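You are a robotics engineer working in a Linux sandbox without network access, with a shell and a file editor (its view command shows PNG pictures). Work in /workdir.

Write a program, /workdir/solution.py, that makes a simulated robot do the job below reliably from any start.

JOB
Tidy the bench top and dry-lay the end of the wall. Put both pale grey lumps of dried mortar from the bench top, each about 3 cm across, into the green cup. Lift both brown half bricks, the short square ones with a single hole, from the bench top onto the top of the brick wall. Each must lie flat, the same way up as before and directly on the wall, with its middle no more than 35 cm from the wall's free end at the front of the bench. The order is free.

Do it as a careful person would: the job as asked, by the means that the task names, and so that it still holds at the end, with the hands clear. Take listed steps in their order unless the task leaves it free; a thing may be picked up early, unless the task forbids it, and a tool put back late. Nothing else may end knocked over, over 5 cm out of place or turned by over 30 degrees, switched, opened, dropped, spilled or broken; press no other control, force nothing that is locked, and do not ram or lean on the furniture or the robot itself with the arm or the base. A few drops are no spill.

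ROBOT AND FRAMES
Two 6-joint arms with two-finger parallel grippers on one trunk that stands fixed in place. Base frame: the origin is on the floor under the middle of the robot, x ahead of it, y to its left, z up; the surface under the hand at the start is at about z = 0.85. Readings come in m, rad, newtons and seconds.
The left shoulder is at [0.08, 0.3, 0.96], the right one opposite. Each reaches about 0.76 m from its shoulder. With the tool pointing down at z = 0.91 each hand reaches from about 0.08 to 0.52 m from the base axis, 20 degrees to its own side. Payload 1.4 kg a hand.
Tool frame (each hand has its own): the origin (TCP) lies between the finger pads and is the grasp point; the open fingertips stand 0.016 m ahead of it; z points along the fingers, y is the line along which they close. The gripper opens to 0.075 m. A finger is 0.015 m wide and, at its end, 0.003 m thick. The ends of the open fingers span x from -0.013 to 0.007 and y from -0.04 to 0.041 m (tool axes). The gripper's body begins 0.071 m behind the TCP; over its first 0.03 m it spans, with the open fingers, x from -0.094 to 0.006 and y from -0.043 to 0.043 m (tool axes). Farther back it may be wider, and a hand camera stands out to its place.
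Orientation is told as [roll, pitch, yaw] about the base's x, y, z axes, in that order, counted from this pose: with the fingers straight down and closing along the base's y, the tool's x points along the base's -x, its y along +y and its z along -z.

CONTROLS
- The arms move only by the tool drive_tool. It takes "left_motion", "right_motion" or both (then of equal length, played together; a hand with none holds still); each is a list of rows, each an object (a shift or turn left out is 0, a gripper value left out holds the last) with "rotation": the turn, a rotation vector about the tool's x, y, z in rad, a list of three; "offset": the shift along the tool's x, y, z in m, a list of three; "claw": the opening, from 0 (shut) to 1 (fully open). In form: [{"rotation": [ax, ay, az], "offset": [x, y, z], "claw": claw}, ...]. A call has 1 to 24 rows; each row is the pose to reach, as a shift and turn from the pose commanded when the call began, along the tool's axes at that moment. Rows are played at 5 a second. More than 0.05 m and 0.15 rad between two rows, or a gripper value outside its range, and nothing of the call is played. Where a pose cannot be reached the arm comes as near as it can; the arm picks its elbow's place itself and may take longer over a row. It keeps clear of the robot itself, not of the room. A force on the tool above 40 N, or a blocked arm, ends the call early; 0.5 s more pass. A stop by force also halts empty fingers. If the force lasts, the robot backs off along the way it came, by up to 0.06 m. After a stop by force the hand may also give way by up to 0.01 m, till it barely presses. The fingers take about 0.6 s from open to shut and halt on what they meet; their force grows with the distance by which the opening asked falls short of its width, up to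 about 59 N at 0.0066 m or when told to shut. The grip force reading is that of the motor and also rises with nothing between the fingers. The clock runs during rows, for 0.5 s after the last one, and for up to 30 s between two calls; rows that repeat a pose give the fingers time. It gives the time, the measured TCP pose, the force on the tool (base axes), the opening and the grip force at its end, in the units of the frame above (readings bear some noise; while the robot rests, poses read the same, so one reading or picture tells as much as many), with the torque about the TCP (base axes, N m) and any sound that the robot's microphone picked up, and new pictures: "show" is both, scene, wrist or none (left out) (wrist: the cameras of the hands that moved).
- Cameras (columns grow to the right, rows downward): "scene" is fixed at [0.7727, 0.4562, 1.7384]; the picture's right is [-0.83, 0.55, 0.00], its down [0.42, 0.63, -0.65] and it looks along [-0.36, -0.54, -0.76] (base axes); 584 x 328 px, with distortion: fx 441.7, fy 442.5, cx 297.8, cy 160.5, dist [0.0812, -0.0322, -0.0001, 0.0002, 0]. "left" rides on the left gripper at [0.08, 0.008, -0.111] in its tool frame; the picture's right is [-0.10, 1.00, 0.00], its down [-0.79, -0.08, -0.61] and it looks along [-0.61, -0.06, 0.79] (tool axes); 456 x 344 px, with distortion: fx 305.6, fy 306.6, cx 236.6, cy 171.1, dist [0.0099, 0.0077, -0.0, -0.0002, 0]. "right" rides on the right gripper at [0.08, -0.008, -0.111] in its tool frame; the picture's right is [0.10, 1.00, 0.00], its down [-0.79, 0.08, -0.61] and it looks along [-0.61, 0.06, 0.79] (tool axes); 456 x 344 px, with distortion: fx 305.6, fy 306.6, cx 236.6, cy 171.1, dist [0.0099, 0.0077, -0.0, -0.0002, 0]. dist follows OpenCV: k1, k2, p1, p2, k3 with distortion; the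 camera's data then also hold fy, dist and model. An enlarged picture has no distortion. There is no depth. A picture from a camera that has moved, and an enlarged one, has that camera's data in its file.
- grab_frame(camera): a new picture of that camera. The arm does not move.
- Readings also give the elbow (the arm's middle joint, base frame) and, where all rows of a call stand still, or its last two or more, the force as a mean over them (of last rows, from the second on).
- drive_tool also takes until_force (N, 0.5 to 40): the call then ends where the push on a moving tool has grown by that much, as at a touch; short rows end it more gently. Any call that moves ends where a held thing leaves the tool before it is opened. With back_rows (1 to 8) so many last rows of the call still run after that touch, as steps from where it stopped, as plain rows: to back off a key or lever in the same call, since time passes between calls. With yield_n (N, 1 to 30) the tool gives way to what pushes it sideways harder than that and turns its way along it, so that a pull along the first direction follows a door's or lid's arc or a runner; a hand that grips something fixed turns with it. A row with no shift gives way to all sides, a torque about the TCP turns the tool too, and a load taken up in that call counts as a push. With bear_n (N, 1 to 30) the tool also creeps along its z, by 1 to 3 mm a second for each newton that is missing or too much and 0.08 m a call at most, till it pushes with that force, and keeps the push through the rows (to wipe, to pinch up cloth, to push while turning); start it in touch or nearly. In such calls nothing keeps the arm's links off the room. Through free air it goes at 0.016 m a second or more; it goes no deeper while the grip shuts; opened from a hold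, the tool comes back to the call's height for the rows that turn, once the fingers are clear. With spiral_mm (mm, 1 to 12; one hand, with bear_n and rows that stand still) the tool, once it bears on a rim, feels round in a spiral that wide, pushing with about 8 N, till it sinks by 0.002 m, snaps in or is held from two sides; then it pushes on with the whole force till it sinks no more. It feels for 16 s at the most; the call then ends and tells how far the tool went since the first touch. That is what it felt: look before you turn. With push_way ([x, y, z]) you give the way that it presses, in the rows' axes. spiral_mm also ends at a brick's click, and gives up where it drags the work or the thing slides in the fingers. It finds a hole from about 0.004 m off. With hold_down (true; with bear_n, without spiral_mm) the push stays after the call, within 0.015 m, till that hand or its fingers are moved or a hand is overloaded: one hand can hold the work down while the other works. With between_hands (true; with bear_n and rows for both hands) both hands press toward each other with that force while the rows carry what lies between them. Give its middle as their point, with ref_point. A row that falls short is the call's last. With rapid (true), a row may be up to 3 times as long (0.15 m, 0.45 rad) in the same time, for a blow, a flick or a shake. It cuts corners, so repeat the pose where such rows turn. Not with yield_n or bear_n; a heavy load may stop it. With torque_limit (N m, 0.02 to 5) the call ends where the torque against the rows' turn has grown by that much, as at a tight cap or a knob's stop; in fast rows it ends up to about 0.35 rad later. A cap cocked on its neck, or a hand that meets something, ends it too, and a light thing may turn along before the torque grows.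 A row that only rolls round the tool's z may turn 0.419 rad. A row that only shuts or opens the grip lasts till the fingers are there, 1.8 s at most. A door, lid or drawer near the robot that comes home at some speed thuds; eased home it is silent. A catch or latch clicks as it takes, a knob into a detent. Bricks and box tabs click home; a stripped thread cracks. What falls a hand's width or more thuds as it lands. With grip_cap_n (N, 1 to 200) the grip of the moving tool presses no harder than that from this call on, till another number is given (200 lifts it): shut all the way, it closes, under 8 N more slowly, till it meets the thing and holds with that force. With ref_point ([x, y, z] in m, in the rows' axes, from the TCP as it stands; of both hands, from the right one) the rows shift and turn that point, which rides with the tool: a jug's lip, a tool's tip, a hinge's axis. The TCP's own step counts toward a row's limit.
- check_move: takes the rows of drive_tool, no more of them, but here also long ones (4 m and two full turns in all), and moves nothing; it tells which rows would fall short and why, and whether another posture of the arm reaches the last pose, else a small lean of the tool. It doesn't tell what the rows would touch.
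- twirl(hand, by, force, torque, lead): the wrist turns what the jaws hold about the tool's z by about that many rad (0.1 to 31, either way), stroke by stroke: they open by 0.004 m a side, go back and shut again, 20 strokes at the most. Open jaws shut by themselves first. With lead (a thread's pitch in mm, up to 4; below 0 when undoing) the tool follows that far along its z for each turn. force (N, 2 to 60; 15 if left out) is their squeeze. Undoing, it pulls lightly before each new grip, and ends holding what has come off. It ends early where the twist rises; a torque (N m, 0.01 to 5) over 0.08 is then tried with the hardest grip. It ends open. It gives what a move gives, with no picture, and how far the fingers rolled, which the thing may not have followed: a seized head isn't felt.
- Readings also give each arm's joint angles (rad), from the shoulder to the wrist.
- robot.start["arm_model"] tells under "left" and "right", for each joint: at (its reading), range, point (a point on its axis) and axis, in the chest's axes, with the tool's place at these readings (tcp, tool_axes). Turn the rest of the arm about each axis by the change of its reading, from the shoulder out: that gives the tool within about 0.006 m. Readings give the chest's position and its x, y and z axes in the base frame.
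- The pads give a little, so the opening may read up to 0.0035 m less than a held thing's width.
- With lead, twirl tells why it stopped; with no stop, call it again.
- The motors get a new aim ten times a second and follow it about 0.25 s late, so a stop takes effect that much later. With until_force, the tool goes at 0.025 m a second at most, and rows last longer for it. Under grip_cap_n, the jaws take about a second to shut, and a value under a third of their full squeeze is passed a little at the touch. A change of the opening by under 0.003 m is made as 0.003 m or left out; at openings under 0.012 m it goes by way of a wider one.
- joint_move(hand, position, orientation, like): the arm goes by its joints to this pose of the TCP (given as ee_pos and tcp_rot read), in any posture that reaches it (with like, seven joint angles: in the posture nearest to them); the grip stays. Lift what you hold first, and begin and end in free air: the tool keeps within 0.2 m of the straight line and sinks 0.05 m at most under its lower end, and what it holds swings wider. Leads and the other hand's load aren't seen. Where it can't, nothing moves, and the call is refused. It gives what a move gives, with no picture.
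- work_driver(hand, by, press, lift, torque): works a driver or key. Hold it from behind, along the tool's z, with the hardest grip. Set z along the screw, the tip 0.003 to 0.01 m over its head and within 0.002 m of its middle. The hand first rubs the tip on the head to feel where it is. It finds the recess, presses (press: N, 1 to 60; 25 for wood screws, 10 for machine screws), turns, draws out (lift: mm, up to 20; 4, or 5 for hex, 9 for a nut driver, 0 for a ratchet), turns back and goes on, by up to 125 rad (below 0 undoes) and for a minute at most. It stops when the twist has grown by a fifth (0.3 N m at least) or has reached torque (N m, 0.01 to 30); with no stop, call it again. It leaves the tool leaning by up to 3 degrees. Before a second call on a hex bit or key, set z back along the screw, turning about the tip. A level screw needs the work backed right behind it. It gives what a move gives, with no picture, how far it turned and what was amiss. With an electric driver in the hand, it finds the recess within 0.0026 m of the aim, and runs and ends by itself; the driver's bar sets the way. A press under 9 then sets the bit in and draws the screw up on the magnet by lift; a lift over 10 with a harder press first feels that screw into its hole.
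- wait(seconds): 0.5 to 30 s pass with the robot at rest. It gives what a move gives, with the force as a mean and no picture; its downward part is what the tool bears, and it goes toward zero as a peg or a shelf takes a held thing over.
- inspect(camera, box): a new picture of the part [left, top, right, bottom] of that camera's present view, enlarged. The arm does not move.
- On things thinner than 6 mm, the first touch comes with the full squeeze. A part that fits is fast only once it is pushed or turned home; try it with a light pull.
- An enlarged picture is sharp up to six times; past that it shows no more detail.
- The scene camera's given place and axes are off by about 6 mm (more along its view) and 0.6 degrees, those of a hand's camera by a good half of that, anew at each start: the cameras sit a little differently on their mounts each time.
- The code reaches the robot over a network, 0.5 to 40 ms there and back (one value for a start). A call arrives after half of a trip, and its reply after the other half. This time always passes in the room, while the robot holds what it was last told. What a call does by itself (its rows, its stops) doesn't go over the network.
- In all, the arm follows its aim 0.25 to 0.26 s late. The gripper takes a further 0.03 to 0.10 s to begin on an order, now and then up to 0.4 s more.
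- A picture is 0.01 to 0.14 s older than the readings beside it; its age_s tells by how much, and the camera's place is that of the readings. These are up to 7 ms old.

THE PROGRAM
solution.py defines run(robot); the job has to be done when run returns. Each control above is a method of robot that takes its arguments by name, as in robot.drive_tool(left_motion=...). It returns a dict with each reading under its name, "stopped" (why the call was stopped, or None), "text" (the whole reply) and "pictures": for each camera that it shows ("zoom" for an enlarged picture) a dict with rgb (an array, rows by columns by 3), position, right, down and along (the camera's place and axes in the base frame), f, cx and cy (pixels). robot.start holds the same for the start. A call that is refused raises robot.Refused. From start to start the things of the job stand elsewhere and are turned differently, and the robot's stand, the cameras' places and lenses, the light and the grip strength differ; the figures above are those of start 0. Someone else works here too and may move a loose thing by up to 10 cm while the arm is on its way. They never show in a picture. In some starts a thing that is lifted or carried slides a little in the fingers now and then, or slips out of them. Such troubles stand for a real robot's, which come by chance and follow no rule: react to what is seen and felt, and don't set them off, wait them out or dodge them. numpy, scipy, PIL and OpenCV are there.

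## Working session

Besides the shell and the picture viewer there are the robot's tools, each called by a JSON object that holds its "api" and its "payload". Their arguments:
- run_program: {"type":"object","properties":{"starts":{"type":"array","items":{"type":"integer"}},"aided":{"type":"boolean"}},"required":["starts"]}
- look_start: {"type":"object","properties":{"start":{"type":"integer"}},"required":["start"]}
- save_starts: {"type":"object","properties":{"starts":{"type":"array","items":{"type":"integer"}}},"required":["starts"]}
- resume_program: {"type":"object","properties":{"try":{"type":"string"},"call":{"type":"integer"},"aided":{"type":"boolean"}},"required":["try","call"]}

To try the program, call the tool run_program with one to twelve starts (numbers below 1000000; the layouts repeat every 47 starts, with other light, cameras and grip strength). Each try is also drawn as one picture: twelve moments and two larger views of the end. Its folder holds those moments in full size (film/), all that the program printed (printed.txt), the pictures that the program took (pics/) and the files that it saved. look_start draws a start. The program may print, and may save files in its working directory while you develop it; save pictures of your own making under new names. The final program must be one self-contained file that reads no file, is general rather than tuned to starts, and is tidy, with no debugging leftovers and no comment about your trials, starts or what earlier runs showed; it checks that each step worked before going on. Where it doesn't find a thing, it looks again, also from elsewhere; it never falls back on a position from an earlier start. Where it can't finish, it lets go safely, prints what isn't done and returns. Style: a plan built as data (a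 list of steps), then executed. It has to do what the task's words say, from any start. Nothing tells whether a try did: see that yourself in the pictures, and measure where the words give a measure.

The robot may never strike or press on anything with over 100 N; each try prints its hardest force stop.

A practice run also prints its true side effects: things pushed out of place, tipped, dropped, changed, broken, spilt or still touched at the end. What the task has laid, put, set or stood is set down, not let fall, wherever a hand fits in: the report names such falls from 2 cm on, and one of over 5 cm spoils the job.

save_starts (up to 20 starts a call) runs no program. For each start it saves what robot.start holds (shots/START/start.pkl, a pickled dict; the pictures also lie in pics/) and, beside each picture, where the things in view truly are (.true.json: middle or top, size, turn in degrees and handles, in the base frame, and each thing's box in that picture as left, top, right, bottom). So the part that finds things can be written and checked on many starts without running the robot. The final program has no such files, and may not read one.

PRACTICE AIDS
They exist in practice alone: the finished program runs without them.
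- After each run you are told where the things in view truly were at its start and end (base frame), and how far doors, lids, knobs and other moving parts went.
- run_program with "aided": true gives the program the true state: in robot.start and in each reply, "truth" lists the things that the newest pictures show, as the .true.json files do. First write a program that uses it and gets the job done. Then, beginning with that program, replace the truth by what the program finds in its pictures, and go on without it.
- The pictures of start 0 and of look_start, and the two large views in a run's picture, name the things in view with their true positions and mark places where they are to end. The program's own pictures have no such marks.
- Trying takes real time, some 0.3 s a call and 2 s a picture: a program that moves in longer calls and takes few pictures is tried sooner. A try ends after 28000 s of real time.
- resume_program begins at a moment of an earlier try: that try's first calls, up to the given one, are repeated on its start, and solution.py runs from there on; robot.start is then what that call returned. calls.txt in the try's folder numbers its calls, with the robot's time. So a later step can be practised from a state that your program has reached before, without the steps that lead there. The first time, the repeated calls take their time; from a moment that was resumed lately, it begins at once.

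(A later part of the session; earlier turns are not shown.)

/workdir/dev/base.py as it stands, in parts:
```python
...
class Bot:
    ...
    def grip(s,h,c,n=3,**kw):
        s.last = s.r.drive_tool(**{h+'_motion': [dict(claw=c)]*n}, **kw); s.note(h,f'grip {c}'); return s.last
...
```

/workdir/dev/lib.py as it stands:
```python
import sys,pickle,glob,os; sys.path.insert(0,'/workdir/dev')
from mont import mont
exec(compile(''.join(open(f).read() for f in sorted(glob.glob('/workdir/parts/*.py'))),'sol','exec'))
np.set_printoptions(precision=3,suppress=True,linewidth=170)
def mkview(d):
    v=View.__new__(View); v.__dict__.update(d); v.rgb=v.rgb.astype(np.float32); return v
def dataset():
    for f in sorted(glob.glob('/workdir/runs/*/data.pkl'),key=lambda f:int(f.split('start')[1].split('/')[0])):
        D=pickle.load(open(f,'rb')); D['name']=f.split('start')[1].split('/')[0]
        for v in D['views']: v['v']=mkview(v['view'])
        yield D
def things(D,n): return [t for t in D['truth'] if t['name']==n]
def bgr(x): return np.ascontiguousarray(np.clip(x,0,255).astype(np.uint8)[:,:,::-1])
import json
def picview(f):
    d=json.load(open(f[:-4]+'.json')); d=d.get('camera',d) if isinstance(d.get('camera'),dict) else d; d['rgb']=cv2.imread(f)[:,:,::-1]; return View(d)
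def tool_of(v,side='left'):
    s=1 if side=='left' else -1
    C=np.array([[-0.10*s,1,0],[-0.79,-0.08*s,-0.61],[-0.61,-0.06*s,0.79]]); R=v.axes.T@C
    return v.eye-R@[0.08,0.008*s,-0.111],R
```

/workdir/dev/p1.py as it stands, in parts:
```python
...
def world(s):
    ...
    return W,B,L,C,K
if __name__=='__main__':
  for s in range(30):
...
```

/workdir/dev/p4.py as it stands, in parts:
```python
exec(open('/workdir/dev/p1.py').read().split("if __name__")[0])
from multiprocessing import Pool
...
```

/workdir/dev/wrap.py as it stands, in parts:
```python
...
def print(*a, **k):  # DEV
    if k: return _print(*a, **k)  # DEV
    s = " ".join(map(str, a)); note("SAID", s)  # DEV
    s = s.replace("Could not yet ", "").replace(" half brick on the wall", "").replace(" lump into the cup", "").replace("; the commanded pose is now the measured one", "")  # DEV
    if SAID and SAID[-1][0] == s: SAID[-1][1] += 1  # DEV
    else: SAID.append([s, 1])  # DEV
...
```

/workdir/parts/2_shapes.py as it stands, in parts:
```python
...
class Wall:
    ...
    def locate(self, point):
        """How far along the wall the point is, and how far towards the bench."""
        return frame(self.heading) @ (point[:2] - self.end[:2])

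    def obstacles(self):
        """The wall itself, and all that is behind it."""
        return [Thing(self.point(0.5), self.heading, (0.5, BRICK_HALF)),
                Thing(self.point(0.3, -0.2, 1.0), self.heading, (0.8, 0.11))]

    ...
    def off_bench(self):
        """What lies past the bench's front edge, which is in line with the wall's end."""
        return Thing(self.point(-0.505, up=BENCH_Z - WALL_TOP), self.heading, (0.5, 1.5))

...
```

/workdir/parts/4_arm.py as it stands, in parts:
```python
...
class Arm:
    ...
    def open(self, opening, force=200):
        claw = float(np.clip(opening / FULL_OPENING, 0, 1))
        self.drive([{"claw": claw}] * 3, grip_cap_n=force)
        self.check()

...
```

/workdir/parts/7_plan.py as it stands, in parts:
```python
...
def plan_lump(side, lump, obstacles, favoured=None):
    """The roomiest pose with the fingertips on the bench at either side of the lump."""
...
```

```bash
cd /workdir/dev && python3 - <<'E'
exec(open('/workdir/dev/p1.py').read().split("if __name__")[0])
for s in range(30):
    W,B,L,C,K=world(s)
    for l in L:
        if W.locate(l.place)[0]<.06:
            ob=[x for x in L+C+K+W.obstacles() if x is not l]
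            print(s,l.place,'%.3f'%W.locate(l.place)[0],[(round(p.cost,2),p.route[0,3:].round(2).tolist()) for yaw in (0,1.57) for o in (ob,ob+[W.off_bench()]) for p in [plan_lump('left',replace(l,yaw=yaw),o)]])
E
```

```text
1 [0.332 0.078 0.859] 0.022 [(np.float64(0.02), [-0.18, 0.3]), (np.float64(0.02), [-0.08, 0.3]), (np.float64(0.02), [-1.38, 0.3]), (np.float64(0.16), [-0.08, 0.3])]
3 [ 0.425 -0.087  0.859] 0.015 [(np.float64(0.09), [-0.21, 0.4]), (np.float64(0.23), [-0.01, 0.45]), (np.float64(0.09), [-1.41, 0.4]), (np.float64(0.38), [-0.01, 0.45])]
4 [0.409 0.042 0.859] 0.049 [(np.float64(0.01), [-0.14, 0.3]), (np.float64(0.01), [-0.14, 0.3]), (np.float64(0.03), [-1.34, 0.3]), (np.float64(0.05), [-1.04, 0.3])]
6 [0.388 0.053 0.859] 0.028 [(np.float64(0.02), [0.05, 0.3]), (np.float64(0.02), [0.05, 0.3]), (np.float64(0.13), [-2.15, 0.3]), (np.float64(0.17), [0.05, 0.3])]
9 [0.485 0.141 0.859] 0.025 [(np.float64(0.0), [-0.06, 0.3]), (np.float64(0.0), [-0.06, 0.3]), (np.float64(0.05), [-1.26, 0.3]), (np.float64(0.15), [-0.16, 0.3])]
11 [0.386 0.073 0.859] 0.026 [(np.float64(0.08), [0.49, 0.3]), (np.float64(0.22), [0.29, 0.3]), (np.float64(0.03), [-1.41, 0.3]), (np.float64(0.34), [0.29, 0.3])]
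11 [0.418 0.133 0.859] 0.058 [(np.float64(0.03), [0.26, 0.3]), (np.float64(0.03), [0.26, 0.3]), (np.float64(0.13), [1.16, 0.3]), (np.float64(0.13), [1.16, 0.3])]
13 [ 0.515 -0.053  0.859] 0.055 [(np.float64(0.2), [-0.36, 0.55]), (np.float64(0.2), [-0.36, 0.55]), (np.float64(0.23), [-0.96, 0.55]), (np.float64(0.23), [-0.96, 0.55])]
16 [ 0.366 -0.07   0.859] 0.056 [(np.float64(0.02), [-0.18, 0.3]), (np.float64(0.02), [-0.18, 0.3]), (np.float64(0.02), [-1.38, 0.3]), (np.float64(0.02), [-1.38, 0.3])]
17 [ 0.438 -0.017  0.859] 0.028 [(np.float64(0.02), [-0.2, 0.3]), (np.float64(0.02), [-0.2, 0.3]), (np.float64(0.02), [-1.4, 0.3]), (np.float64(0.15), [-0.2, 0.3])]
24 [0.483 0.179 0.859] 0.023 [(np.float64(0.13), [0.52, 0.4]), (np.float64(0.22), [0.12, 0.6]), (np.float64(0.18), [1.02, 0.35]), (np.float64(0.37), [0.12, 0.6])]
25 [ 0.487 -0.068  0.859] 0.027 [(np.float64(0.17), [-0.41, 0.5]), (np.float64(0.19), [-0.11, 0.55]), (np.float64(0.19), [-1.01, 0.5]), (np.float64(0.33), [-0.21, 0.55])]
26 [0.471 0.005 0.859] 0.011 [(np.float64(0.01), [-0.12, 0.3]), (np.float64(0.25), [-0.02, 0.3]), (np.float64(0.03), [-1.32, 0.3]), (np.float64(0.4), [-0.02, 0.3])]
28 [ 0.416 -0.064  0.859] 0.056 [(np.float64(0.02), [-0.2, 0.3]), (np.float64(0.02), [-0.2, 0.3]), (np.float64(0.02), [-1.4, 0.3]), (np.float64(0.02), [-1.4, 0.3])]
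```

```bash
cd /workdir/dev && python3 - <<'E'
import pickle,collections,numpy as np,glob,re
C=collections.defaultdict(list)
for f in sorted(glob.glob('/workdir/runs/022*/grip.pkl')):
    for r in pickle.load(open(f,'rb')):
        if 'does not sho' in r.get('fail',''): continue
        mis=abs((np.degrees(r['h'])-r['t0']['yaw']+90)%180-90)
        C[(r['size'],int(mis//30))].append('fail' in r)
        if 'fail' in r:
            d=np.array(r['t1']['centre'])-r['t0']['centre'] if 't1' in r else np.full(3,9.)
            print(r['size'],'mis',round(mis),'lean',r['lean'],'fw',r['fw'],r.get('stage'),r['fail'][:28],'moved fwd/side',round(1000*(d[0]*np.cos(r['h'])+d[1]*np.sin(r['h']))),round(1000*(-d[0]*np.sin(r['h'])+d[1]*np.cos(r['h']))), r['dbg'][3] if r['dbg'] and len(r['dbg'])>3 else '')
for k in sorted(C): print(k,sum(C[k]),len(C[k]))
E
```

```text
0.027 mis 61 lean 0.75 fw 0.0015 None stopped in row 1 (left hand) moved fwd/side 21 -3 
0.027 mis 9 lean 0.75 fw 0.0015 None the fingers closed to 0 mm,  moved fwd/side 13 -8 
0.034 mis 88 lean 0.45 fw 0.0015 None stopped in row 6 (left hand) moved fwd/side 21 -28 0.0323
0.027 mis 58 lean 0.45 fw 0.003 None stopped in row 4 (left hand) moved fwd/side -1 -5 0.0257
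0.027 mis 70 lean 0.75 fw 0.0015 None the fingers closed to 0 mm,  moved fwd/side 16 7 
0.027 mis 2 lean 0.6 fw 0.0015 lifted stopped in row 4 (left hand) moved fwd/side 50 7 0.0186
0.027 mis 72 lean 0.45 fw 0.0015 None stopped in row 3 (left hand) moved fwd/side 15 0 
0.034 mis 18 lean 0.45 fw 0.003 None stopped in row 4 (left hand) moved fwd/side 9 5 0.0228
0.034 mis 23 lean 0.45 fw 0.003 None the fingers closed to 0 mm,  moved fwd/side 17 -3 
0.027 mis 57 lean 0.6 fw 0.0015 None the fingers closed to 17 mm, moved fwd/side 11 3 
0.027 mis 46 lean 0.75 fw 0.0045 None the fingers closed to 0 mm,  moved fwd/side -13 4 
0.034 mis 26 lean 0.75 fw 0.003 None stopped in row 3 (left hand) moved fwd/side 22 -5 
0.034 mis 24 lean 0.75 fw 0.003 None the fingers closed to 26 mm, moved fwd/side 0 -6 
(0.027, 0) 2 37
(0.027, 1) 3 32
(0.027, 2) 3 15
(0.034, 0) 4 35
(0.034, 1) 0 19
(0.034, 2) 1 15
```

{"api": "run_program", "payload": {"starts": [153,163,164,165,166,167,189,191,194,197,199,205]}}

```text
start 153: the program ran to its end; ended at 281 s after 203 calls; force stops 0; side effects: none; picture: runs/041_start153/film.png
truly, at the start (base frame, m): mortar dropping middle [0.434, -0.104, 0.86], turned -129.0 degrees; mixing cup middle [0.414, 0.105, 0.893], turned -177.0 degrees; mortar dropping middle [0.553, 0.006, 0.858], turned 2.0 degrees; half brick middle [0.525, -0.239, 0.878], turned 107.0 degrees; brick wall top top [0.55, -0.441, 0.894], turned -90.0 degrees; half brick middle [0.575, -0.091, 0.878], turned 106.0 degrees; mortared block middle [0.715, 0.246, 0.887], turned -88.0 degrees; face brick middle [0.715, 0.501, 0.878], turned -94.0 degrees; concrete block middle [0.715, -0.009, 0.878], turned -87.0 degrees
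truly, at the end (base frame, m): mortar dropping middle [0.423, 0.109, 0.864], turned -130.0 degrees; mixing cup middle [0.414, 0.105, 0.893], turned -176.0 degrees; mortar dropping middle [0.402, 0.117, 0.867], turned -18.0 degrees; half brick middle [0.541, -0.453, 0.922], turned 92.0 degrees; brick wall top top [0.55, -0.441, 0.894], turned -90.0 degrees; half brick middle [0.426, -0.451, 0.922], turned 93.0 degrees
The job is done.

start 163: the program ran to its end; ended at 338 s after 240 calls; force stops 0; side effects: none; picture: runs/041_start163/film.png
truly, at the start (base frame, m): mortar dropping middle [0.399, -0.06, 0.86], turned -178.0 degrees; mixing cup middle [0.485, 0.31, 0.893], turned 7.0 degrees; mortar dropping middle [0.527, 0.178, 0.858], turned -94.0 degrees; half brick middle [0.509, -0.275, 0.878], turned 95.0 degrees; brick wall top top [0.5, -0.441, 0.894], turned -90.0 degrees; half brick middle [0.558, -0.046, 0.878], turned 142.0 degrees; mortared block middle [0.694, 0.285, 0.887], turned -88.0 degrees; concrete block middle [0.694, 0.03, 0.878], turned -87.0 degrees
truly, at the end (base frame, m): mortar dropping middle [0.479, 0.31, 0.864], turned -171.0 degrees; mixing cup middle [0.485, 0.31, 0.893], turned 8.0 degrees; mortar dropping middle [0.503, 0.308, 0.865], turned -87.0 degrees; half brick middle [0.489, -0.442, 0.922], turned 93.0 degrees; half brick middle [0.371, -0.443, 0.922], turned 92.0 degrees
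truly, parts that move: emergency stop slides from 0 (shut) to 8 (open) mm: 0 at the start, 0 to 0 on the way, 0 at the end
lay one: the hand's camera does not show the half brick
lay one: stopped in row 7 (right hand): the held thing left the tool
The job is done.

start 164: the program ran to its end; ended at 354 s after 248 calls; force stops 0; side effects: none; picture: runs/041_start164/film.png
truly, at the start (base frame, m): mortar dropping middle [0.459, 0.014, 0.86], turned 158.0 degrees; mixing cup middle [0.431, 0.261, 0.893], turned -102.0 degrees; mortar dropping middle [0.478, 0.078, 0.858], turned -95.0 degrees; half brick middle [0.405, -0.266, 0.878], turned -118.0 degrees; brick wall top top [0.55, -0.441, 0.894], turned -90.0 degrees; half brick middle [0.468, -0.094, 0.878], turned -158.0 degrees; mortared block middle [0.65, 0.285, 0.887], turned -88.0 degrees; face brick middle [0.65, 0.54, 0.878], turned -94.0 degrees; concrete block middle [0.65, 0.03, 0.878], turned -87.0 degrees; jointing iron middle [0.76, 0.607, 0.864], turned 88.0 degrees; brick trowel middle [0.861, 0.066, 0.883], turned -22.0 degrees
truly, at the end (base frame, m): mortar dropping middle [0.43, 0.255, 0.864], turned -154.0 degrees; mixing cup middle [0.431, 0.261, 0.893], turned -102.0 degrees; mortar dropping middle [0.428, 0.28, 0.862], turned 3.0 degrees; half brick middle [0.55, -0.448, 0.922], turned -89.0 degrees; half brick middle [0.437, -0.446, 0.922], turned -179.0 degrees
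lay the other: it is no longer where it was mapped
put the other: the fingers closed to 0 mm, which is no proper hold
The job is done.

start 165: the program ran to its end; ended at 320 s after 229 calls; force stops 0; side effects: none; picture: runs/041_start165/film.png
truly, at the start (base frame, m): mortar dropping middle [0.543, 0.129, 0.86], turned -94.0 degrees; mixing cup middle [0.567, 0.261, 0.893], turned -3.0 degrees; mortar dropping middle [0.483, 0.179, 0.858], turned -10.0 degrees; half brick middle [0.57, -0.227, 0.878], turned -161.0 degrees; brick wall top top [0.65, -0.391, 0.894], turned -90.0 degrees; half brick middle [0.586, 0.003, 0.878], turned 121.0 degrees; mortared block middle [0.73, 0.335, 0.887], turned -88.0 degrees; concrete block middle [0.73, 0.08, 0.878], turned -87.0 degrees; face brick middle [0.73, 0.59, 0.878], turned -94.0 degrees
truly, at the end (base frame, m): mortar dropping middle [0.578, 0.262, 0.864], turned -45.0 degrees; mixing cup middle [0.565, 0.262, 0.893], turned -5.0 degrees; mortar dropping middle [0.559, 0.266, 0.868], turned 34.0 degrees; half brick middle [0.635, -0.386, 0.922], turned -180.0 degrees; half brick middle [0.514, -0.388, 0.922], turned 91.0 degrees
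lay one: the hand's camera does not show the half brick
The job is done.

start 166: the program ran to its end; ended at 570 s after 376 calls; force stops 0; side effects: half brick tipped; picture: runs/041_start166/film.png
truly, at the start (base frame, m): mortar dropping middle [0.487, -0.068, 0.86], turned 22.0 degrees; mixing cup middle [0.552, 0.325, 0.893], turned -92.0 degrees; mortar dropping middle [0.576, 0.106, 0.858], turned -108.0 degrees; half brick middle [0.655, -0.196, 0.878], turned -53.0 degrees; brick wall top top [0.65, -0.391, 0.894], turned -90.0 degrees; half brick middle [0.603, -0.041, 0.878], turned -107.0 degrees; mortared block middle [0.739, 0.335, 0.887], turned -88.0 degrees; concrete block middle [0.739, 0.08, 0.878], turned -87.0 degrees; face brick middle [0.739, 0.59, 0.878], turned -94.0 degrees
truly, at the end (base frame, m): mortar dropping middle [0.568, 0.311, 0.864], turned 84.0 degrees; mixing cup middle [0.552, 0.325, 0.893], turned -92.0 degrees; mortar dropping middle [0.55, 0.327, 0.862], turned -71.0 degrees; half brick middle [0.647, -0.292, 0.869], turned -90.0 degrees; half brick middle [0.633, -0.387, 0.922], turned -178.0 degrees
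lay one: stopped in row 6 (right hand): the held thing left the tool
lay the other: no view shows any bricks that could be tried
put the other: the fingers do not come down beside the lump
lay the other: no view shows any bricks that could be tried x3
Not done: lay the other

start 167: the program ran to its end; ended at 322 s after 226 calls; force stops 0; side effects: none; picture: runs/041_start167/film.png
truly, at the start (base frame, m): mortar dropping middle [0.471, 0.005, 0.86], turned -87.0 degrees; mixing cup middle [0.509, 0.228, 0.893], turned 177.0 degrees; mortar dropping middle [0.581, 0.128, 0.858], turned 118.0 degrees; half brick middle [0.593, -0.149, 0.878], turned 73.0 degrees; brick wall top top [0.65, -0.391, 0.894], turned -90.0 degrees; half brick middle [0.613, 0.022, 0.878], turned 175.0 degrees; mortared block middle [0.733, 0.335, 0.887], turned -88.0 degrees
truly, at the end (base frame, m): mortar dropping middle [0.538, 0.23, 0.863], turned -94.0 degrees; mixing cup middle [0.509, 0.228, 0.893], turned 177.0 degrees; mortar dropping middle [0.504, 0.23, 0.862], turned 67.0 degrees; half brick middle [0.636, -0.391, 0.922], turned 91.0 degrees; half brick middle [0.513, -0.394, 0.922], turned -179.0 degrees
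The job is done.

start 189: the program ran to its end; ended at 286 s after 198 calls; force stops 0; side effects: none; picture: runs/041_start189/film.png
truly, at the start (base frame, m): mortar dropping middle [0.332, 0.078, 0.86], turned 121.0 degrees; mixing cup middle [0.42, 0.222, 0.893], turned 170.0 degrees; mortar dropping middle [0.444, 0.038, 0.858], turned 65.0 degrees; half brick middle [0.46, -0.254, 0.878], turned -74.0 degrees; brick wall top top [0.5, -0.441, 0.894], turned -90.0 degrees; half brick middle [0.421, -0.085, 0.878], turned -90.0 degrees; mortared block middle [0.625, 0.285, 0.887], turned -88.0 degrees; face brick middle [0.625, 0.54, 0.878], turned -94.0 degrees; concrete block middle [0.625, 0.03, 0.878], turned -87.0 degrees; jointing iron middle [0.735, 0.607, 0.864], turned 88.0 degrees
truly, at the end (base frame, m): mortar dropping middle [0.436, 0.219, 0.864], turned 125.0 degrees; mixing cup middle [0.421, 0.221, 0.893], turned 168.0 degrees; mortar dropping middle [0.411, 0.223, 0.862], turned 156.0 degrees; half brick middle [0.359, -0.443, 0.922], turned -88.0 degrees; half brick middle [0.48, -0.443, 0.922], turned -88.0 degrees
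lay one: stopped in row 5 (right hand): the held thing left the tool
The job is done.

start 191: the program ran to its end; ended at 323 s after 220 calls; force stops 0; side effects: none; picture: runs/041_start191/film.png
truly, at the start (base frame, m): mortar dropping middle [0.425, -0.087, 0.86], turned 79.0 degrees; mixing cup middle [0.526, 0.287, 0.893], turned 16.0 degrees; mortar dropping middle [0.494, 0.191, 0.858], turned -79.0 degrees; half brick middle [0.539, -0.148, 0.878], turned 137.0 degrees; brick wall top top [0.6, -0.441, 0.894], turned -90.0 degrees; half brick middle [0.549, 0.013, 0.878], turned 92.0 degrees; mortared block middle [0.671, 0.285, 0.887], turned -88.0 degrees; concrete block middle [0.671, 0.03, 0.878], turned -87.0 degrees; face brick middle [0.671, 0.54, 0.878], turned -94.0 degrees
truly, at the end (base frame, m): mortar dropping middle [0.551, 0.302, 0.867], turned 118.0 degrees; mixing cup middle [0.528, 0.286, 0.893], turned 19.0 degrees; mortar dropping middle [0.526, 0.286, 0.862], turned -165.0 degrees; half brick middle [0.584, -0.448, 0.922], turned 90.0 degrees; brick wall top top [0.6, -0.441, 0.894], turned -90.0 degrees; half brick middle [0.46, -0.444, 0.922], turned 91.0 degrees
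The job is done.

start 194: the program ran to its end; ended at 331 s after 232 calls; force stops 0; side effects: none; picture: runs/041_start194/film.png
truly, at the start (base frame, m): mortar dropping middle [0.388, 0.053, 0.86], turned -36.0 degrees; mixing cup middle [0.436, 0.264, 0.893], turned 112.0 degrees; mortar dropping middle [0.439, 0.074, 0.858], turned -111.0 degrees; half brick middle [0.604, -0.245, 0.878], turned 131.0 degrees; brick wall top top [0.55, -0.441, 0.894], turned -90.0 degrees; half brick middle [0.411, -0.086, 0.878], turned 52.0 degrees; mortared block middle [0.608, 0.285, 0.887], turned -88.0 degrees; face brick middle [0.608, 0.54, 0.878], turned -94.0 degrees; concrete block middle [0.608, 0.03, 0.878], turned -87.0 degrees; jointing iron middle [0.718, 0.607, 0.864], turned 88.0 degrees; brick trowel middle [0.819, 0.066, 0.883], turned -22.0 degrees
truly, at the end (base frame, m): mortar dropping middle [0.44, 0.292, 0.863], turned 9.0 degrees; mixing cup middle [0.438, 0.264, 0.893], turned 108.0 degrees; mortar dropping middle [0.435, 0.259, 0.862], turned 179.0 degrees; half brick middle [0.417, -0.436, 0.922], turned 88.0 degrees; brick wall top top [0.55, -0.441, 0.894], turned -90.0 degrees; half brick middle [0.535, -0.436, 0.922], turned -3.0 degrees
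lay one: it is no longer where it was mapped
lay one: stopped in row 9 (right hand): the held thing left the tool
The job is done.

start 197: the program ran to its end; ended at 267 s after 191 calls; force stops 0; side effects: none; picture: runs/041_start197/film.png
truly, at the start (base frame, m): mortar dropping middle [0.601, 0.109, 0.86], turned -80.0 degrees; mixing cup middle [0.577, 0.256, 0.893], turned -171.0 degrees; mortar dropping middle [0.485, 0.141, 0.858], turned 162.0 degrees; half brick middle [0.506, -0.18, 0.878], turned 162.0 degrees; brick wall top top [0.65, -0.391, 0.894], turned -90.0 degrees; half brick middle [0.553, -0.015, 0.878], turned -45.0 degrees; mortared block middle [0.734, 0.335, 0.887], turned -88.0 degrees; concrete block middle [0.734, 0.08, 0.878], turned -87.0 degrees
truly, at the end (base frame, m): mortar dropping middle [0.552, 0.25, 0.861], turned -90.0 degrees; mixing cup middle [0.577, 0.256, 0.893], turned -171.0 degrees; mortar dropping middle [0.59, 0.258, 0.862], turned 162.0 degrees; half brick middle [0.651, -0.393, 0.922], turned -179.0 degrees; half brick middle [0.522, -0.392, 0.922], turned -90.0 degrees
The job is done.

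start 199: the program ran to its end; ended at 316 s after 230 calls; force stops 0; side effects: none; picture: runs/041_start199/film.png
truly, at the start (base frame, m): mortar dropping middle [0.386, 0.073, 0.86], turned -103.0 degrees; mixing cup middle [0.443, 0.272, 0.893], turned 52.0 degrees; mortar dropping middle [0.418, 0.133, 0.858], turned 128.0 degrees; half brick middle [0.566, -0.274, 0.878], turned -159.0 degrees; brick wall top top [0.55, -0.441, 0.894], turned -90.0 degrees; half brick middle [0.496, 0.006, 0.878], turned 170.0 degrees; mortared block middle [0.614, 0.285, 0.887], turned -88.0 degrees; face brick middle [0.614, 0.54, 0.878], turned -94.0 degrees; jointing iron middle [0.724, 0.607, 0.864], turned 88.0 degrees; concrete block middle [0.614, 0.03, 0.878], turned -87.0 degrees
truly, at the end (base frame, m): mortar dropping middle [0.469, 0.27, 0.863], turned -72.0 degrees; mixing cup middle [0.443, 0.271, 0.893], turned 53.0 degrees; mortar dropping middle [0.439, 0.271, 0.862], turned 110.0 degrees; half brick middle [0.529, -0.433, 0.922], turned -179.0 degrees; brick wall top top [0.55, -0.441, 0.894], turned -90.0 degrees; half brick middle [0.414, -0.437, 0.922], turned 91.0 degrees
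lay the other: stopped in row 9 (right hand): the held thing left the tool
The job is done.

start 205: the program ran to its end; ended at 303 s after 218 calls; force stops 0; side effects: none; picture: runs/041_start205/film.png
truly, at the start (base frame, m): mortar dropping middle [0.526, 0.033, 0.86], turned -118.0 degrees; mixing cup middle [0.514, 0.256, 0.893], turned 2.0 degrees; mortar dropping middle [0.438, -0.017, 0.858], turned -120.0 degrees; half brick middle [0.586, -0.257, 0.878], turned 159.0 degrees; brick wall top top [0.6, -0.441, 0.894], turned -90.0 degrees; half brick middle [0.651, -0.131, 0.878], turned 93.0 degrees; mortared block middle [0.656, 0.285, 0.887], turned -88.0 degrees; face brick middle [0.656, 0.54, 0.878], turned -94.0 degrees; concrete block middle [0.656, 0.03, 0.878], turned -87.0 degrees
truly, at the end (base frame, m): mortar dropping middle [0.488, 0.269, 0.865], turned -168.0 degrees; mixing cup middle [0.513, 0.256, 0.893], turned 1.0 degrees; mortar dropping middle [0.51, 0.253, 0.862], turned -145.0 degrees; half brick middle [0.572, -0.436, 0.922], turned 94.0 degrees; half brick middle [0.453, -0.439, 0.922], turned 93.0 degrees
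The job is done.
```

```bash
cd /workdir && cat parts/1_head.py parts/2_shapes.py parts/3_kin.py parts/4_arm.py
```

```text
"""Lay two half bricks on the end of a wall and put two mortar lumps into a cup.

The scene camera maps the bench, and a hand's camera corrects the aim before each
contact. A half brick is wider than the gripper opens, so the right hand pinches it
between its hole and one side. The left hand sets the lumps down inside the cup.

A pose is (x, y, z, heading, lean): the fingers always close along a level line,
heading turns the hand about the vertical, and lean tips it forward from straight down.
"""
from collections import namedtuple
from contextlib import suppress
from copy import copy
from dataclasses import dataclass, replace
from functools import cached_property, partial
from itertools import combinations, product

import cv2
import numpy as np
from scipy.ndimage import gaussian_filter1d, map_coordinates, maximum_filter
from scipy.optimize import differential_evolution, least_squares
from scipy.spatial.transform import Rotation

# The things of the job (m, N).
BENCH_Z = 0.85
BRICK_HALF, BRICK_HEIGHT, BRICK_WEIGHT = 0.046, 0.057, 8.3
BRICK_TOP = BENCH_Z + BRICK_HEIGHT
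HOLE_WIDTH = 0.0345
WALL_TOP, LAYING_SPAN = BENCH_Z + 0.044, 0.35
LAID_TOP = WALL_TOP + BRICK_HEIGHT
CUP_HEIGHT, CUP_FLOOR = 0.085, 0.007
CUP_RIM_RADIUS, CUP_BORE_RADIUS, CUP_FOOT_RADIUS = 0.0505, 0.047, 0.0395
LUMP_RISE, WIDEST_LUMP = 0.009, 0.034
LUMP_Z = BENCH_Z + LUMP_RISE
WORK_AREA = np.array([[0.24, -0.60], [0.84, 0.46]])

# The robot (m, rad, N m / rad).
SHOULDER = {"left": np.array([0.06, 0.3, 0.96]), "right": np.array([0.06, -0.3, 0.96])}
JOINT_AXES = np.eye(3)[[2, 1, 1, 1, 0, 2]]
LINKS = np.array([[0.02, 0, 0], [0, 0, 0.264], [-0.06, 0, 0.245], [0, 0, 0.0738],
                  [0, 0, 0], [0.044, 0, 0.1666]])
JOINT_LOW = np.array([-2.5, -1.5, 0.45, -1.53, -1.53, -2.05])
JOINT_HIGH = np.array([2.5, 2.0, 3.05, 1.53, 1.53, 2.05])
STIFFNESS = np.array([80.0, 80.0, 80.0, 10.0, 10.0, 10.0])
FULL_OPENING, EMPTY_OPENING = 0.075, 0.008
NO_TRIM = np.zeros(6)
POINTING_DOWN = np.diag([-1.0, 1.0, -1.0])
PARKED = {"left": np.array([0.17, 0.47, 1.0, 1.0, 0.2]),
          "right": np.array([0.24, -0.28, 1.0, 0.1, 0.2])}
UP = np.array([0.0, 0.0, 1.0, 0.0, 0.0])
CAMERA_MOUNT, CAMERA_SLANT = np.array([0.08, 0.0, -0.111]), 0.66
MOUNT_ERRORS = Rotation.from_euler("y", -0.53).apply(
    np.mgrid[-0.008:0.008:49j, -0.008:0.008:41j, -0.004:0.004:5j].reshape(3, -1).T)

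# How the work is done (m, N).
SLOTS = (0.175, 0.055, 0.295)
PINCH_ASIDE, PINCH_OPENING, PINCH_WIDTHS = 0.03, 0.053, (0.023, 0.038)
HOOK_OPENING, LUMP_OPENING, LUMP_SQUEEZE, LIGHT_PRESS = 0.007, 0.062, 14, 1.8
HOVER, CARRY_GAP, TRAVEL_Z = 0.045, 0.03, 1.0
EASY_REACH, FULL_REACH = 0.4, 0.71
AWKWARD, TRIES, PASSES = 0.3, 7, 2
LOOKOUTS = [("right", (0.30, -0.15, 1.10, 0.4, 0.3)), ("left", (0.30, 0.15, 1.10, -0.3, 0.3)),
            ("right", (0.30, -0.38, 1.10, -0.1, 0.3)), ("left", (0.30, 0.30, 1.10, 0.0, 0.2)),
            ("right", (0.46, -0.18, 1.06, 1.1, 0.35)), ("left", (0.46, 0.30, 1.06, -0.9, 0.35))]

# Pictures.
LIGHT, WARMTH, GREEN = range(3)
CELL, TRUST_IN_HAND = 0.002, 0.8


DEBUG, NOTES = [], []  # DEV
def note(*a): NOTES.append(" ".join(str(np.round(x, 4)) if isinstance(x, (float, np.ndarray)) else str(x) for x in a))  # DEV
Choice = namedtuple("Choice", "cost route")


class Setback(Exception):
    """A step did not have the effect that it should have had."""


class Impasse(Setback):
    """A step cannot be done as things stand."""


# ---------------------------------------------------------------- shapes

def unit(angle):
    return np.stack([np.cos(angle), np.sin(angle)], axis=-1)


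def frame(angle):
    return unit(angle + np.array([0, np.pi / 2]))


def bearing(vector):
    return np.arctan2(vector[1], vector[0])


def length(vectors):
    return np.linalg.norm(vectors, axis=-1)


def apart(a, b):
    """The distance as seen from above."""
    return length(a[..., :2] - b[..., :2])


def at_level(xy, z):
    return np.concatenate([xy, np.full_like(xy[..., :1], z)], axis=-1)


def in_work_area(point, border=0.0):
    return bool(((WORK_AREA[0] + border < point[:2]) & (point[:2] < WORK_AREA[1] - border)).all())


def past_corner(a, b):
    """The signed distance from a corner, given those from its two faces."""
    return np.hypot(np.maximum(a, 0), np.maximum(b, 0)) + np.minimum(np.maximum(a, b), 0)


AROUND = unit(np.linspace(0, 2 * np.pi, 48, endpoint=False))


@dataclass(frozen=True, eq=False)
class Thing:
    """An upright, rounded box; its top is at its place, or that much above it."""
    place: np.ndarray
    yaw: float = 0.0
    half: tuple = (0.0, 0.0)
    radius: float = 0.0
    above: float = 0.0

    def side_gap(self, points):
        beyond = abs((points[..., :2] - self.place[:2]) @ frame(self.yaw).T) - self.half
        return past_corner(beyond[..., 0], beyond[..., 1]) - self.radius

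    def gap(self, points):
        return past_corner(self.side_gap(points), points[..., 2] - self.place[2] - self.above)

    def moved(self, shift):
        return replace(self, place=self.place + shift)


def half_brick(hole, yaw):
    return Thing(hole, yaw, (BRICK_HALF, BRICK_HALF))


@dataclass(frozen=True, eq=False)
class Wall:
    """The middle of the wall top's free end, and the way that the wall runs from there."""
    end: np.ndarray
    heading: float

    def point(self, along, aside=0.0, up=0.0):
        return self.end + np.r_[[along, aside] @ frame(self.heading), up]

    def locate(self, point):
        """How far along the wall the point is, and how far towards the bench."""
        return frame(self.heading) @ (point[:2] - self.end[:2])

    def obstacles(self):
        """The wall itself, and all that is behind it."""
        return [Thing(self.point(0.5), self.heading, (0.5, BRICK_HALF)),
                Thing(self.point(0.3, -0.2, 1.0), self.heading, (0.8, 0.11))]

    def with_gap(self):
        """The wall together with the gap beside it, which a load should cross without a halt."""
        return Thing(self.point(0.5), self.heading, (0.6, 0.105))

    def off_bench(self):
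        """What lies past the bench's front edge, which is in line with the wall's end."""
        return Thing(self.point(-0.505, up=BENCH_Z - WALL_TOP), self.heading, (0.5, 1.5))

    def has_bench_under(self, point):
        """Whether the point is well within the bench's front edge and the one by the wall."""
        return bool((self.locate(point) > (0.06, 0.17)).all())

    def is_under(self, point):
        return abs(self.locate(point)[1]) < 0.06

    def free_slots(self, obstacles):
        """The half bricks as they could lie on the wall, the best place first."""
        slots = [half_brick(self.point(along, up=BRICK_HEIGHT), self.heading) for along in SLOTS]
        higher = [thing for thing in obstacles if thing.place[2] > WALL_TOP + BRICK_HEIGHT / 2]
        return [slot for slot in slots
                if all(thing.side_gap(slot.place) > BRICK_HALF + 0.01 for thing in higher)]

    def carries(self, brick):
        """Whether the brick lies on the wall's end as it should."""
        along, aside = self.locate(brick.place)
        askew = (brick.yaw - self.heading + np.pi / 4) % (np.pi / 2) - np.pi / 4
        return (0.03 < along < LAYING_SPAN - 0.02 and abs(aside) < 0.025 and abs(askew) < 0.35
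                and abs(brick.place[2] - LAID_TOP) < 0.025)


# ---------------------------------------------------------------- kinematics

def tool_axes(pose):
    return Rotation.from_euler("ZY", pose[..., 3:5] * [1, -1]).as_matrix() @ POINTING_DOWN


def forward(pose):
    return np.r_[unit(pose[3]), 0, 0, 0]


def solve_joints(side, place, axes):
    """Joint angles for tool poses; beyond the reach the elbow comes out nearly straight."""
    wrist = place - axes @ LINKS[5] - SHOULDER[side]
    swing = np.arctan2(wrist[..., 1], wrist[..., 0])
    local = Rotation.from_rotvec(-swing[..., None] * JOINT_AXES[0]).as_matrix() @ axes
    pitch = np.arctan2(local[..., 0, 2], local[..., 2, 2]) % (2 * np.pi)
    yaw = -np.arcsin(np.clip(local[..., 1, 2], -1, 1))
    roll = np.arctan2(local[..., 1, 0], local[..., 1, 1])
    out = length(wrist[..., :2]) - LINKS[0, 0] - LINKS[3, 2] * np.sin(pitch)
    rise = wrist[..., 2] - LINKS[3, 2] * np.cos(pitch)
    upper, fore = length(LINKS[1:3])
    stretch = (out**2 + rise**2 - upper**2 - fore**2) / (2 * upper * fore)
    bend = np.arccos(np.clip(stretch, -1, 0.98))
    lift = np.arctan2(out, rise) - np.arctan2(fore * np.sin(bend), upper + fore * np.cos(bend))
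    elbow = bend - np.arctan2(LINKS[2, 0], LINKS[2, 2])
    return np.stack([swing, lift, elbow, pitch - lift - elbow, yaw, roll], axis=-1)


def joints_at(side, poses):
    return solve_joints(side, poses[..., :3], tool_axes(poses))


def reachable(side, poses, spare=1.0):
    """Which poses the arm reaches; spare keeps room for later corrections."""
    joints = joints_at(side, poses)
    margin = spare * np.array([0.1, 0.1, 0.28, 0.06, 0.1, 0.1])
    return ((joints > JOINT_LOW + margin) & (joints < JOINT_HIGH - margin)).all(axis=-1)


def follow_chain(side, joints):
    """The tool's place and axes, and how fast each joint raises the tool."""
    place, axes, hinges = SHOULDER[side], np.eye(3), []
    for angle, axis, link in zip(joints, JOINT_AXES, LINKS):
        hinges.append((place, axes @ axis))
        axes = axes @ Rotation.from_rotvec(angle * axis).as_matrix()
        place = place + axes @ link
    return place, axes, np.array([np.cross(axis, place - at)[2] for at, axis in hinges])


def pose_distance(a, b):
    return np.maximum(length((a - b)[..., :3]), 0.3 * length((a - b)[..., 3:]))


def trace(corners, step):
    """Poses along the straight legs between the corners, the first one included."""
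    poses = [corners[0]]
    for a, b in zip(corners, corners[1:]):
        poses.extend(np.linspace(a, b, int(pose_distance(a, b) / step) + 2)[1:])
    return np.array(poses)


def risen(side, pose):
    """The pose raised for travel, leaning more or drawn in where the reach asks for it."""
    inward = np.r_[SHOULDER[side][:2] - pose[:2], 0, 0, 0]
    change = [0, 0, 0, 0, 1.0] if pose[4] < 0.3 else 0.2 * inward / length(inward)
    options = pose + UP * max(TRAVEL_Z - pose[2], 0) + np.outer(np.linspace(0, 1, 41), change)
    return options[np.argmax(reachable(side, options, spare=0.6))]


# ---------------------------------------------------------------- one arm

class Arm:
    """Drives one soft arm: aims above the goal by the sag under a load and trims out the rest."""

    def __init__(self, robot, side):
        self.robot, self.side, self.reading = robot, side, robot.start
        self.weight, self.taken_at, self.view = 0.0, None, None
        self.mount_evidence = -length(MOUNT_ERRORS)
        self.take_stock()

    @property
    def place(self):
        return np.array(self.reading[self.side + "_ee_pos"])

    @property
    def axes(self):
        turn = Rotation.from_euler("xyz", self.reading[self.side + "_tcp_rot"])
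        return turn.as_matrix() @ POINTING_DOWN

    @property
    def pose(self):
        _, pitch, yaw = self.reading[self.side + "_tcp_rot"]
        return np.r_[self.place, yaw, -pitch]

    @property
    def opening(self):
        return self.reading[self.side + "_grip_width"]

    @property
    def felt_load(self):
        return -self.reading[self.side + "_wrist_force"][2]

    def sag(self, joints, load):
        return load * follow_chain(self.side, joints)[2] / STIFFNESS

    def take_stock(self):
        """Start afresh from where the arm is, and from how much it bears of what it holds."""
        joints = solve_joints(self.side, self.place, self.axes)
        self.load = np.clip(self.felt_load, 0.0, self.weight)
        self.command = joints + self.sag(joints, self.load)
        self.goal, self.trim = self.pose, joints - joints_at(self.side, self.pose)

    def drive(self, rows, **options):
        self.reading = self.robot.drive_tool(**{self.side + "_motion": rows}, **options)
        self.nrows = len(rows)  # DEV
        [(note("LEANT", x), print("LEANT", x, self.goal.round(3))) for x in self.reading["text"].split("\n") if "leant" in x]  # DEV

    def check(self):
        """Make sure that the last motion ran to its end, and that nothing has left the hand."""
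        note("   ", self.side, self.nrows, "goal", self.goal, "miss", ((self.pose - self.goal) * 1000).round(), "w", self.opening, "F", self.reading[self.side + "_wrist_force"], self.reading["stopped"] or "", self.reading.get("sound") or "")  # DEV
        if self.reading["stopped"]:
            reason = self.reading["stopped"]
            self.reading = self.robot.wait(seconds=1.0)
            if self.opening < EMPTY_OPENING:
                self.weight, self.taken_at = 0.0, None
            self.take_stock()
            raise Setback(reason)
        if self.taken_at is not None and self.opening < EMPTY_OPENING:
            self.weight, self.taken_at = 0.0, None
            self.bear(0.0)
            raise Setback(f"the {self.side} hand has lost what it held")

    def play(self, poses, load=None, trim=None):
        """Pass through the poses, one a row, while load and trim change evenly to those given."""
        loads, trims = (np.linspace(now, now if then is None else then, len(poses) + 1)[1:]
                        for now, then in ((self.load, load), (self.trim, trim)))
        commands = trims + [joints + self.sag(joints, weight)
                            for joints, weight in zip(joints_at(self.side, poses), loads)]
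        for first in range(0, len(poses), 24):
            origin, start_axes, _ = follow_chain(self.side, self.command)
            rows = []
            for command in commands[first:first + 24]:
                place, axes, _ = follow_chain(self.side, command)
                turn = Rotation.from_matrix(start_axes.T @ axes)
                rows.append({"offset": ((place - origin) @ start_axes).tolist(),
                             "rotation": turn.as_rotvec().tolist()})
            self.drive(rows)
            last = first + len(rows) - 1
            self.command, self.goal = commands[last], poses[last]
            self.load, self.trim = loads[last], trims[last]
            self.check()

    def move(self, *corners, step=0.025, **changes):
        poses = trace([self.goal, *corners], step)
        self.play(np.vstack([poses[1:], poses[-1]]), **changes)

    def travel(self, pose):
        """Go to the pose, over the top of everything unless it is close by."""
        if pose_distance(self.goal, pose) < 0.025:
            self.move(pose, step=0.012)
        else:
            self.move(risen(self.side, self.goal), risen(self.side, pose), pose,
                      load=self.weight, trim=NO_TRIM)

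    def bear(self, load, trim=None):
        """Take up a load or hand it over to its support, without moving."""
        if load != self.load:
            self.play(np.tile(self.goal, (8, 1)), load, trim)

    def relax(self, press=0.0):
        """Bring the command to where the arm is, so that it pushes straight down or not at all."""
        trim = solve_joints(self.side, self.place, self.axes) - joints_at(self.side, self.pose)
        self.play(np.linspace(self.goal, self.pose, 9)[1:], -press, trim)

    def settle(self, within=0.002, rounds=6):
        """Trim the command until the tool is at its goal; gives the distance that is left."""
        for _ in range(rounds):
            if length(self.place - self.goal[:3]) < within:
                break
            miss = joints_at(self.side, self.goal) - solve_joints(self.side, self.place, self.axes)
            self.trim = np.clip(self.trim + np.clip(miss, -0.03, 0.03), -0.05, 0.05)
            self.play(np.tile(self.goal, (2, 1)))
        return length(self.place - self.goal[:3])

    def insert(self, pose):
        """Go down into a hole; a leaning finger enters short of its place, to miss the far rim."""
        trim, ahead = self.trim, forward(pose)
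        for seat in pose + np.outer([0.0, 0.007, -0.006], ahead):
            entry = seat - 0.006 * np.tan(pose[4]) * ahead
            self.move(entry + 0.027 * UP, step=0.008, trim=trim)
            self.settle(0.002, rounds=4)
            self.move(entry + 0.002 * UP, seat, step=0.005)
            if self.settle(0.002, rounds=4) < 0.007:
                return
        raise Setback("the finger did not go into the hole")

    def touch_down(self, pose):
        """Lower the fingertips until they rest; gives how far above the pose that is."""
        self.move(pose + 0.012 * UP, step=0.006)
        heights = [np.inf, self.place[2]]
        for _ in range(10):
            self.move(self.goal - 0.0055 * UP)
            heights.append(self.place[2])
            if heights[-3] - heights[-1] < 0.0025 and heights[-1] - self.goal[2] > 0.01:
                self.relax(LIGHT_PRESS)
                return self.place[2] - pose[2]
        raise Setback("the fingertips did not meet the bench")

    def open(self, opening, force=200):
        claw = float(np.clip(opening / FULL_OPENING, 0, 1))
        self.drive([{"claw": claw}] * 3, grip_cap_n=force)
        self.check()

    def shut(self, force):
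        """Close the fingers; a thing that turns between them may end the call, yet stay held."""
        with suppress(Setback):
            self.open(0.0, force)
        self.taken_at = self.goal if self.opening > EMPTY_OPENING else None
        return self.opening

    def take(self, widths, force=200, weight=0.0):
        width = self.shut(force)
        if not widths[0] < width < widths[1]:
            self.let_go(PINCH_OPENING)
            raise Setback(f"the fingers closed to {1000 * width:.0f} mm, which is no proper hold")
        self.weight = weight

    def let_go(self, opening):
        self.weight, self.taken_at = 0.0, None
        self.open(opening)

    def withdraw(self, opening):
        """Let go of a brick and rise from it; wriggle free if its weight is felt to come along."""
        self.relax()
        self.let_go(opening)
        seat = self.goal
        for wriggle in np.outer([0.0, 0.15, -0.3], [0, 0, 0, 1, 0]):
            self.move(seat + wriggle + 0.01 * UP, seat + HOVER * UP, step=0.006)
            if self.felt_load < 0.9 * BRICK_WEIGHT:
                return
        raise Setback("the half brick seems to hang on the fingers")

    def put_back(self):
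        """Set down whatever is held where it was taken."""
        if self.taken_at is not None:
            self.bear(self.weight)
            self.travel(self.taken_at + CARRY_GAP * UP)
            self.move(self.taken_at - 0.004 * UP, step=0.006)
            self.bear(0.0)
            self.relax()
            self.let_go(PINCH_OPENING)

    def park(self):
        """Rise clear of the bench and fold the arm out of the scene camera's way."""
        parked = PARKED[self.side]
        if pose_distance(self.goal, parked) < 1e-6:
            return
        self.travel(parked)
        turn = Rotation.from_matrix(tool_axes(parked) @ POINTING_DOWN)
        self.reading = self.robot.joint_move(hand=self.side, position=parked[:3].tolist(),
                                             orientation=turn.as_euler("xyz").tolist())
        self.command, self.trim = joints_at(self.side, parked), NO_TRIM

    def look(self):
        """A view from the hand's camera, whose place is checked against the open fingers."""
        reply = self.robot.grab_frame(camera=self.side)
        note("look", [(t["name"], t.get("centre")) for t in reply.get("truth", []) if t["name"] in ("half brick", "mortar dropping", "mixing cup")])  # DEV
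        self.view = View(reply["pictures"][self.side])
        if self.opening > 0.045:
            self.mount_evidence += fingertip_fit(self.view, self.place, self.axes, self.opening)
        self.view.eye += self.axes @ MOUNT_ERRORS[self.mount_evidence.argmax()]
        note("mount", MOUNT_ERRORS[self.mount_evidence.argmax()], self.mount_evidence.max())  # DEV
        return self.view
```

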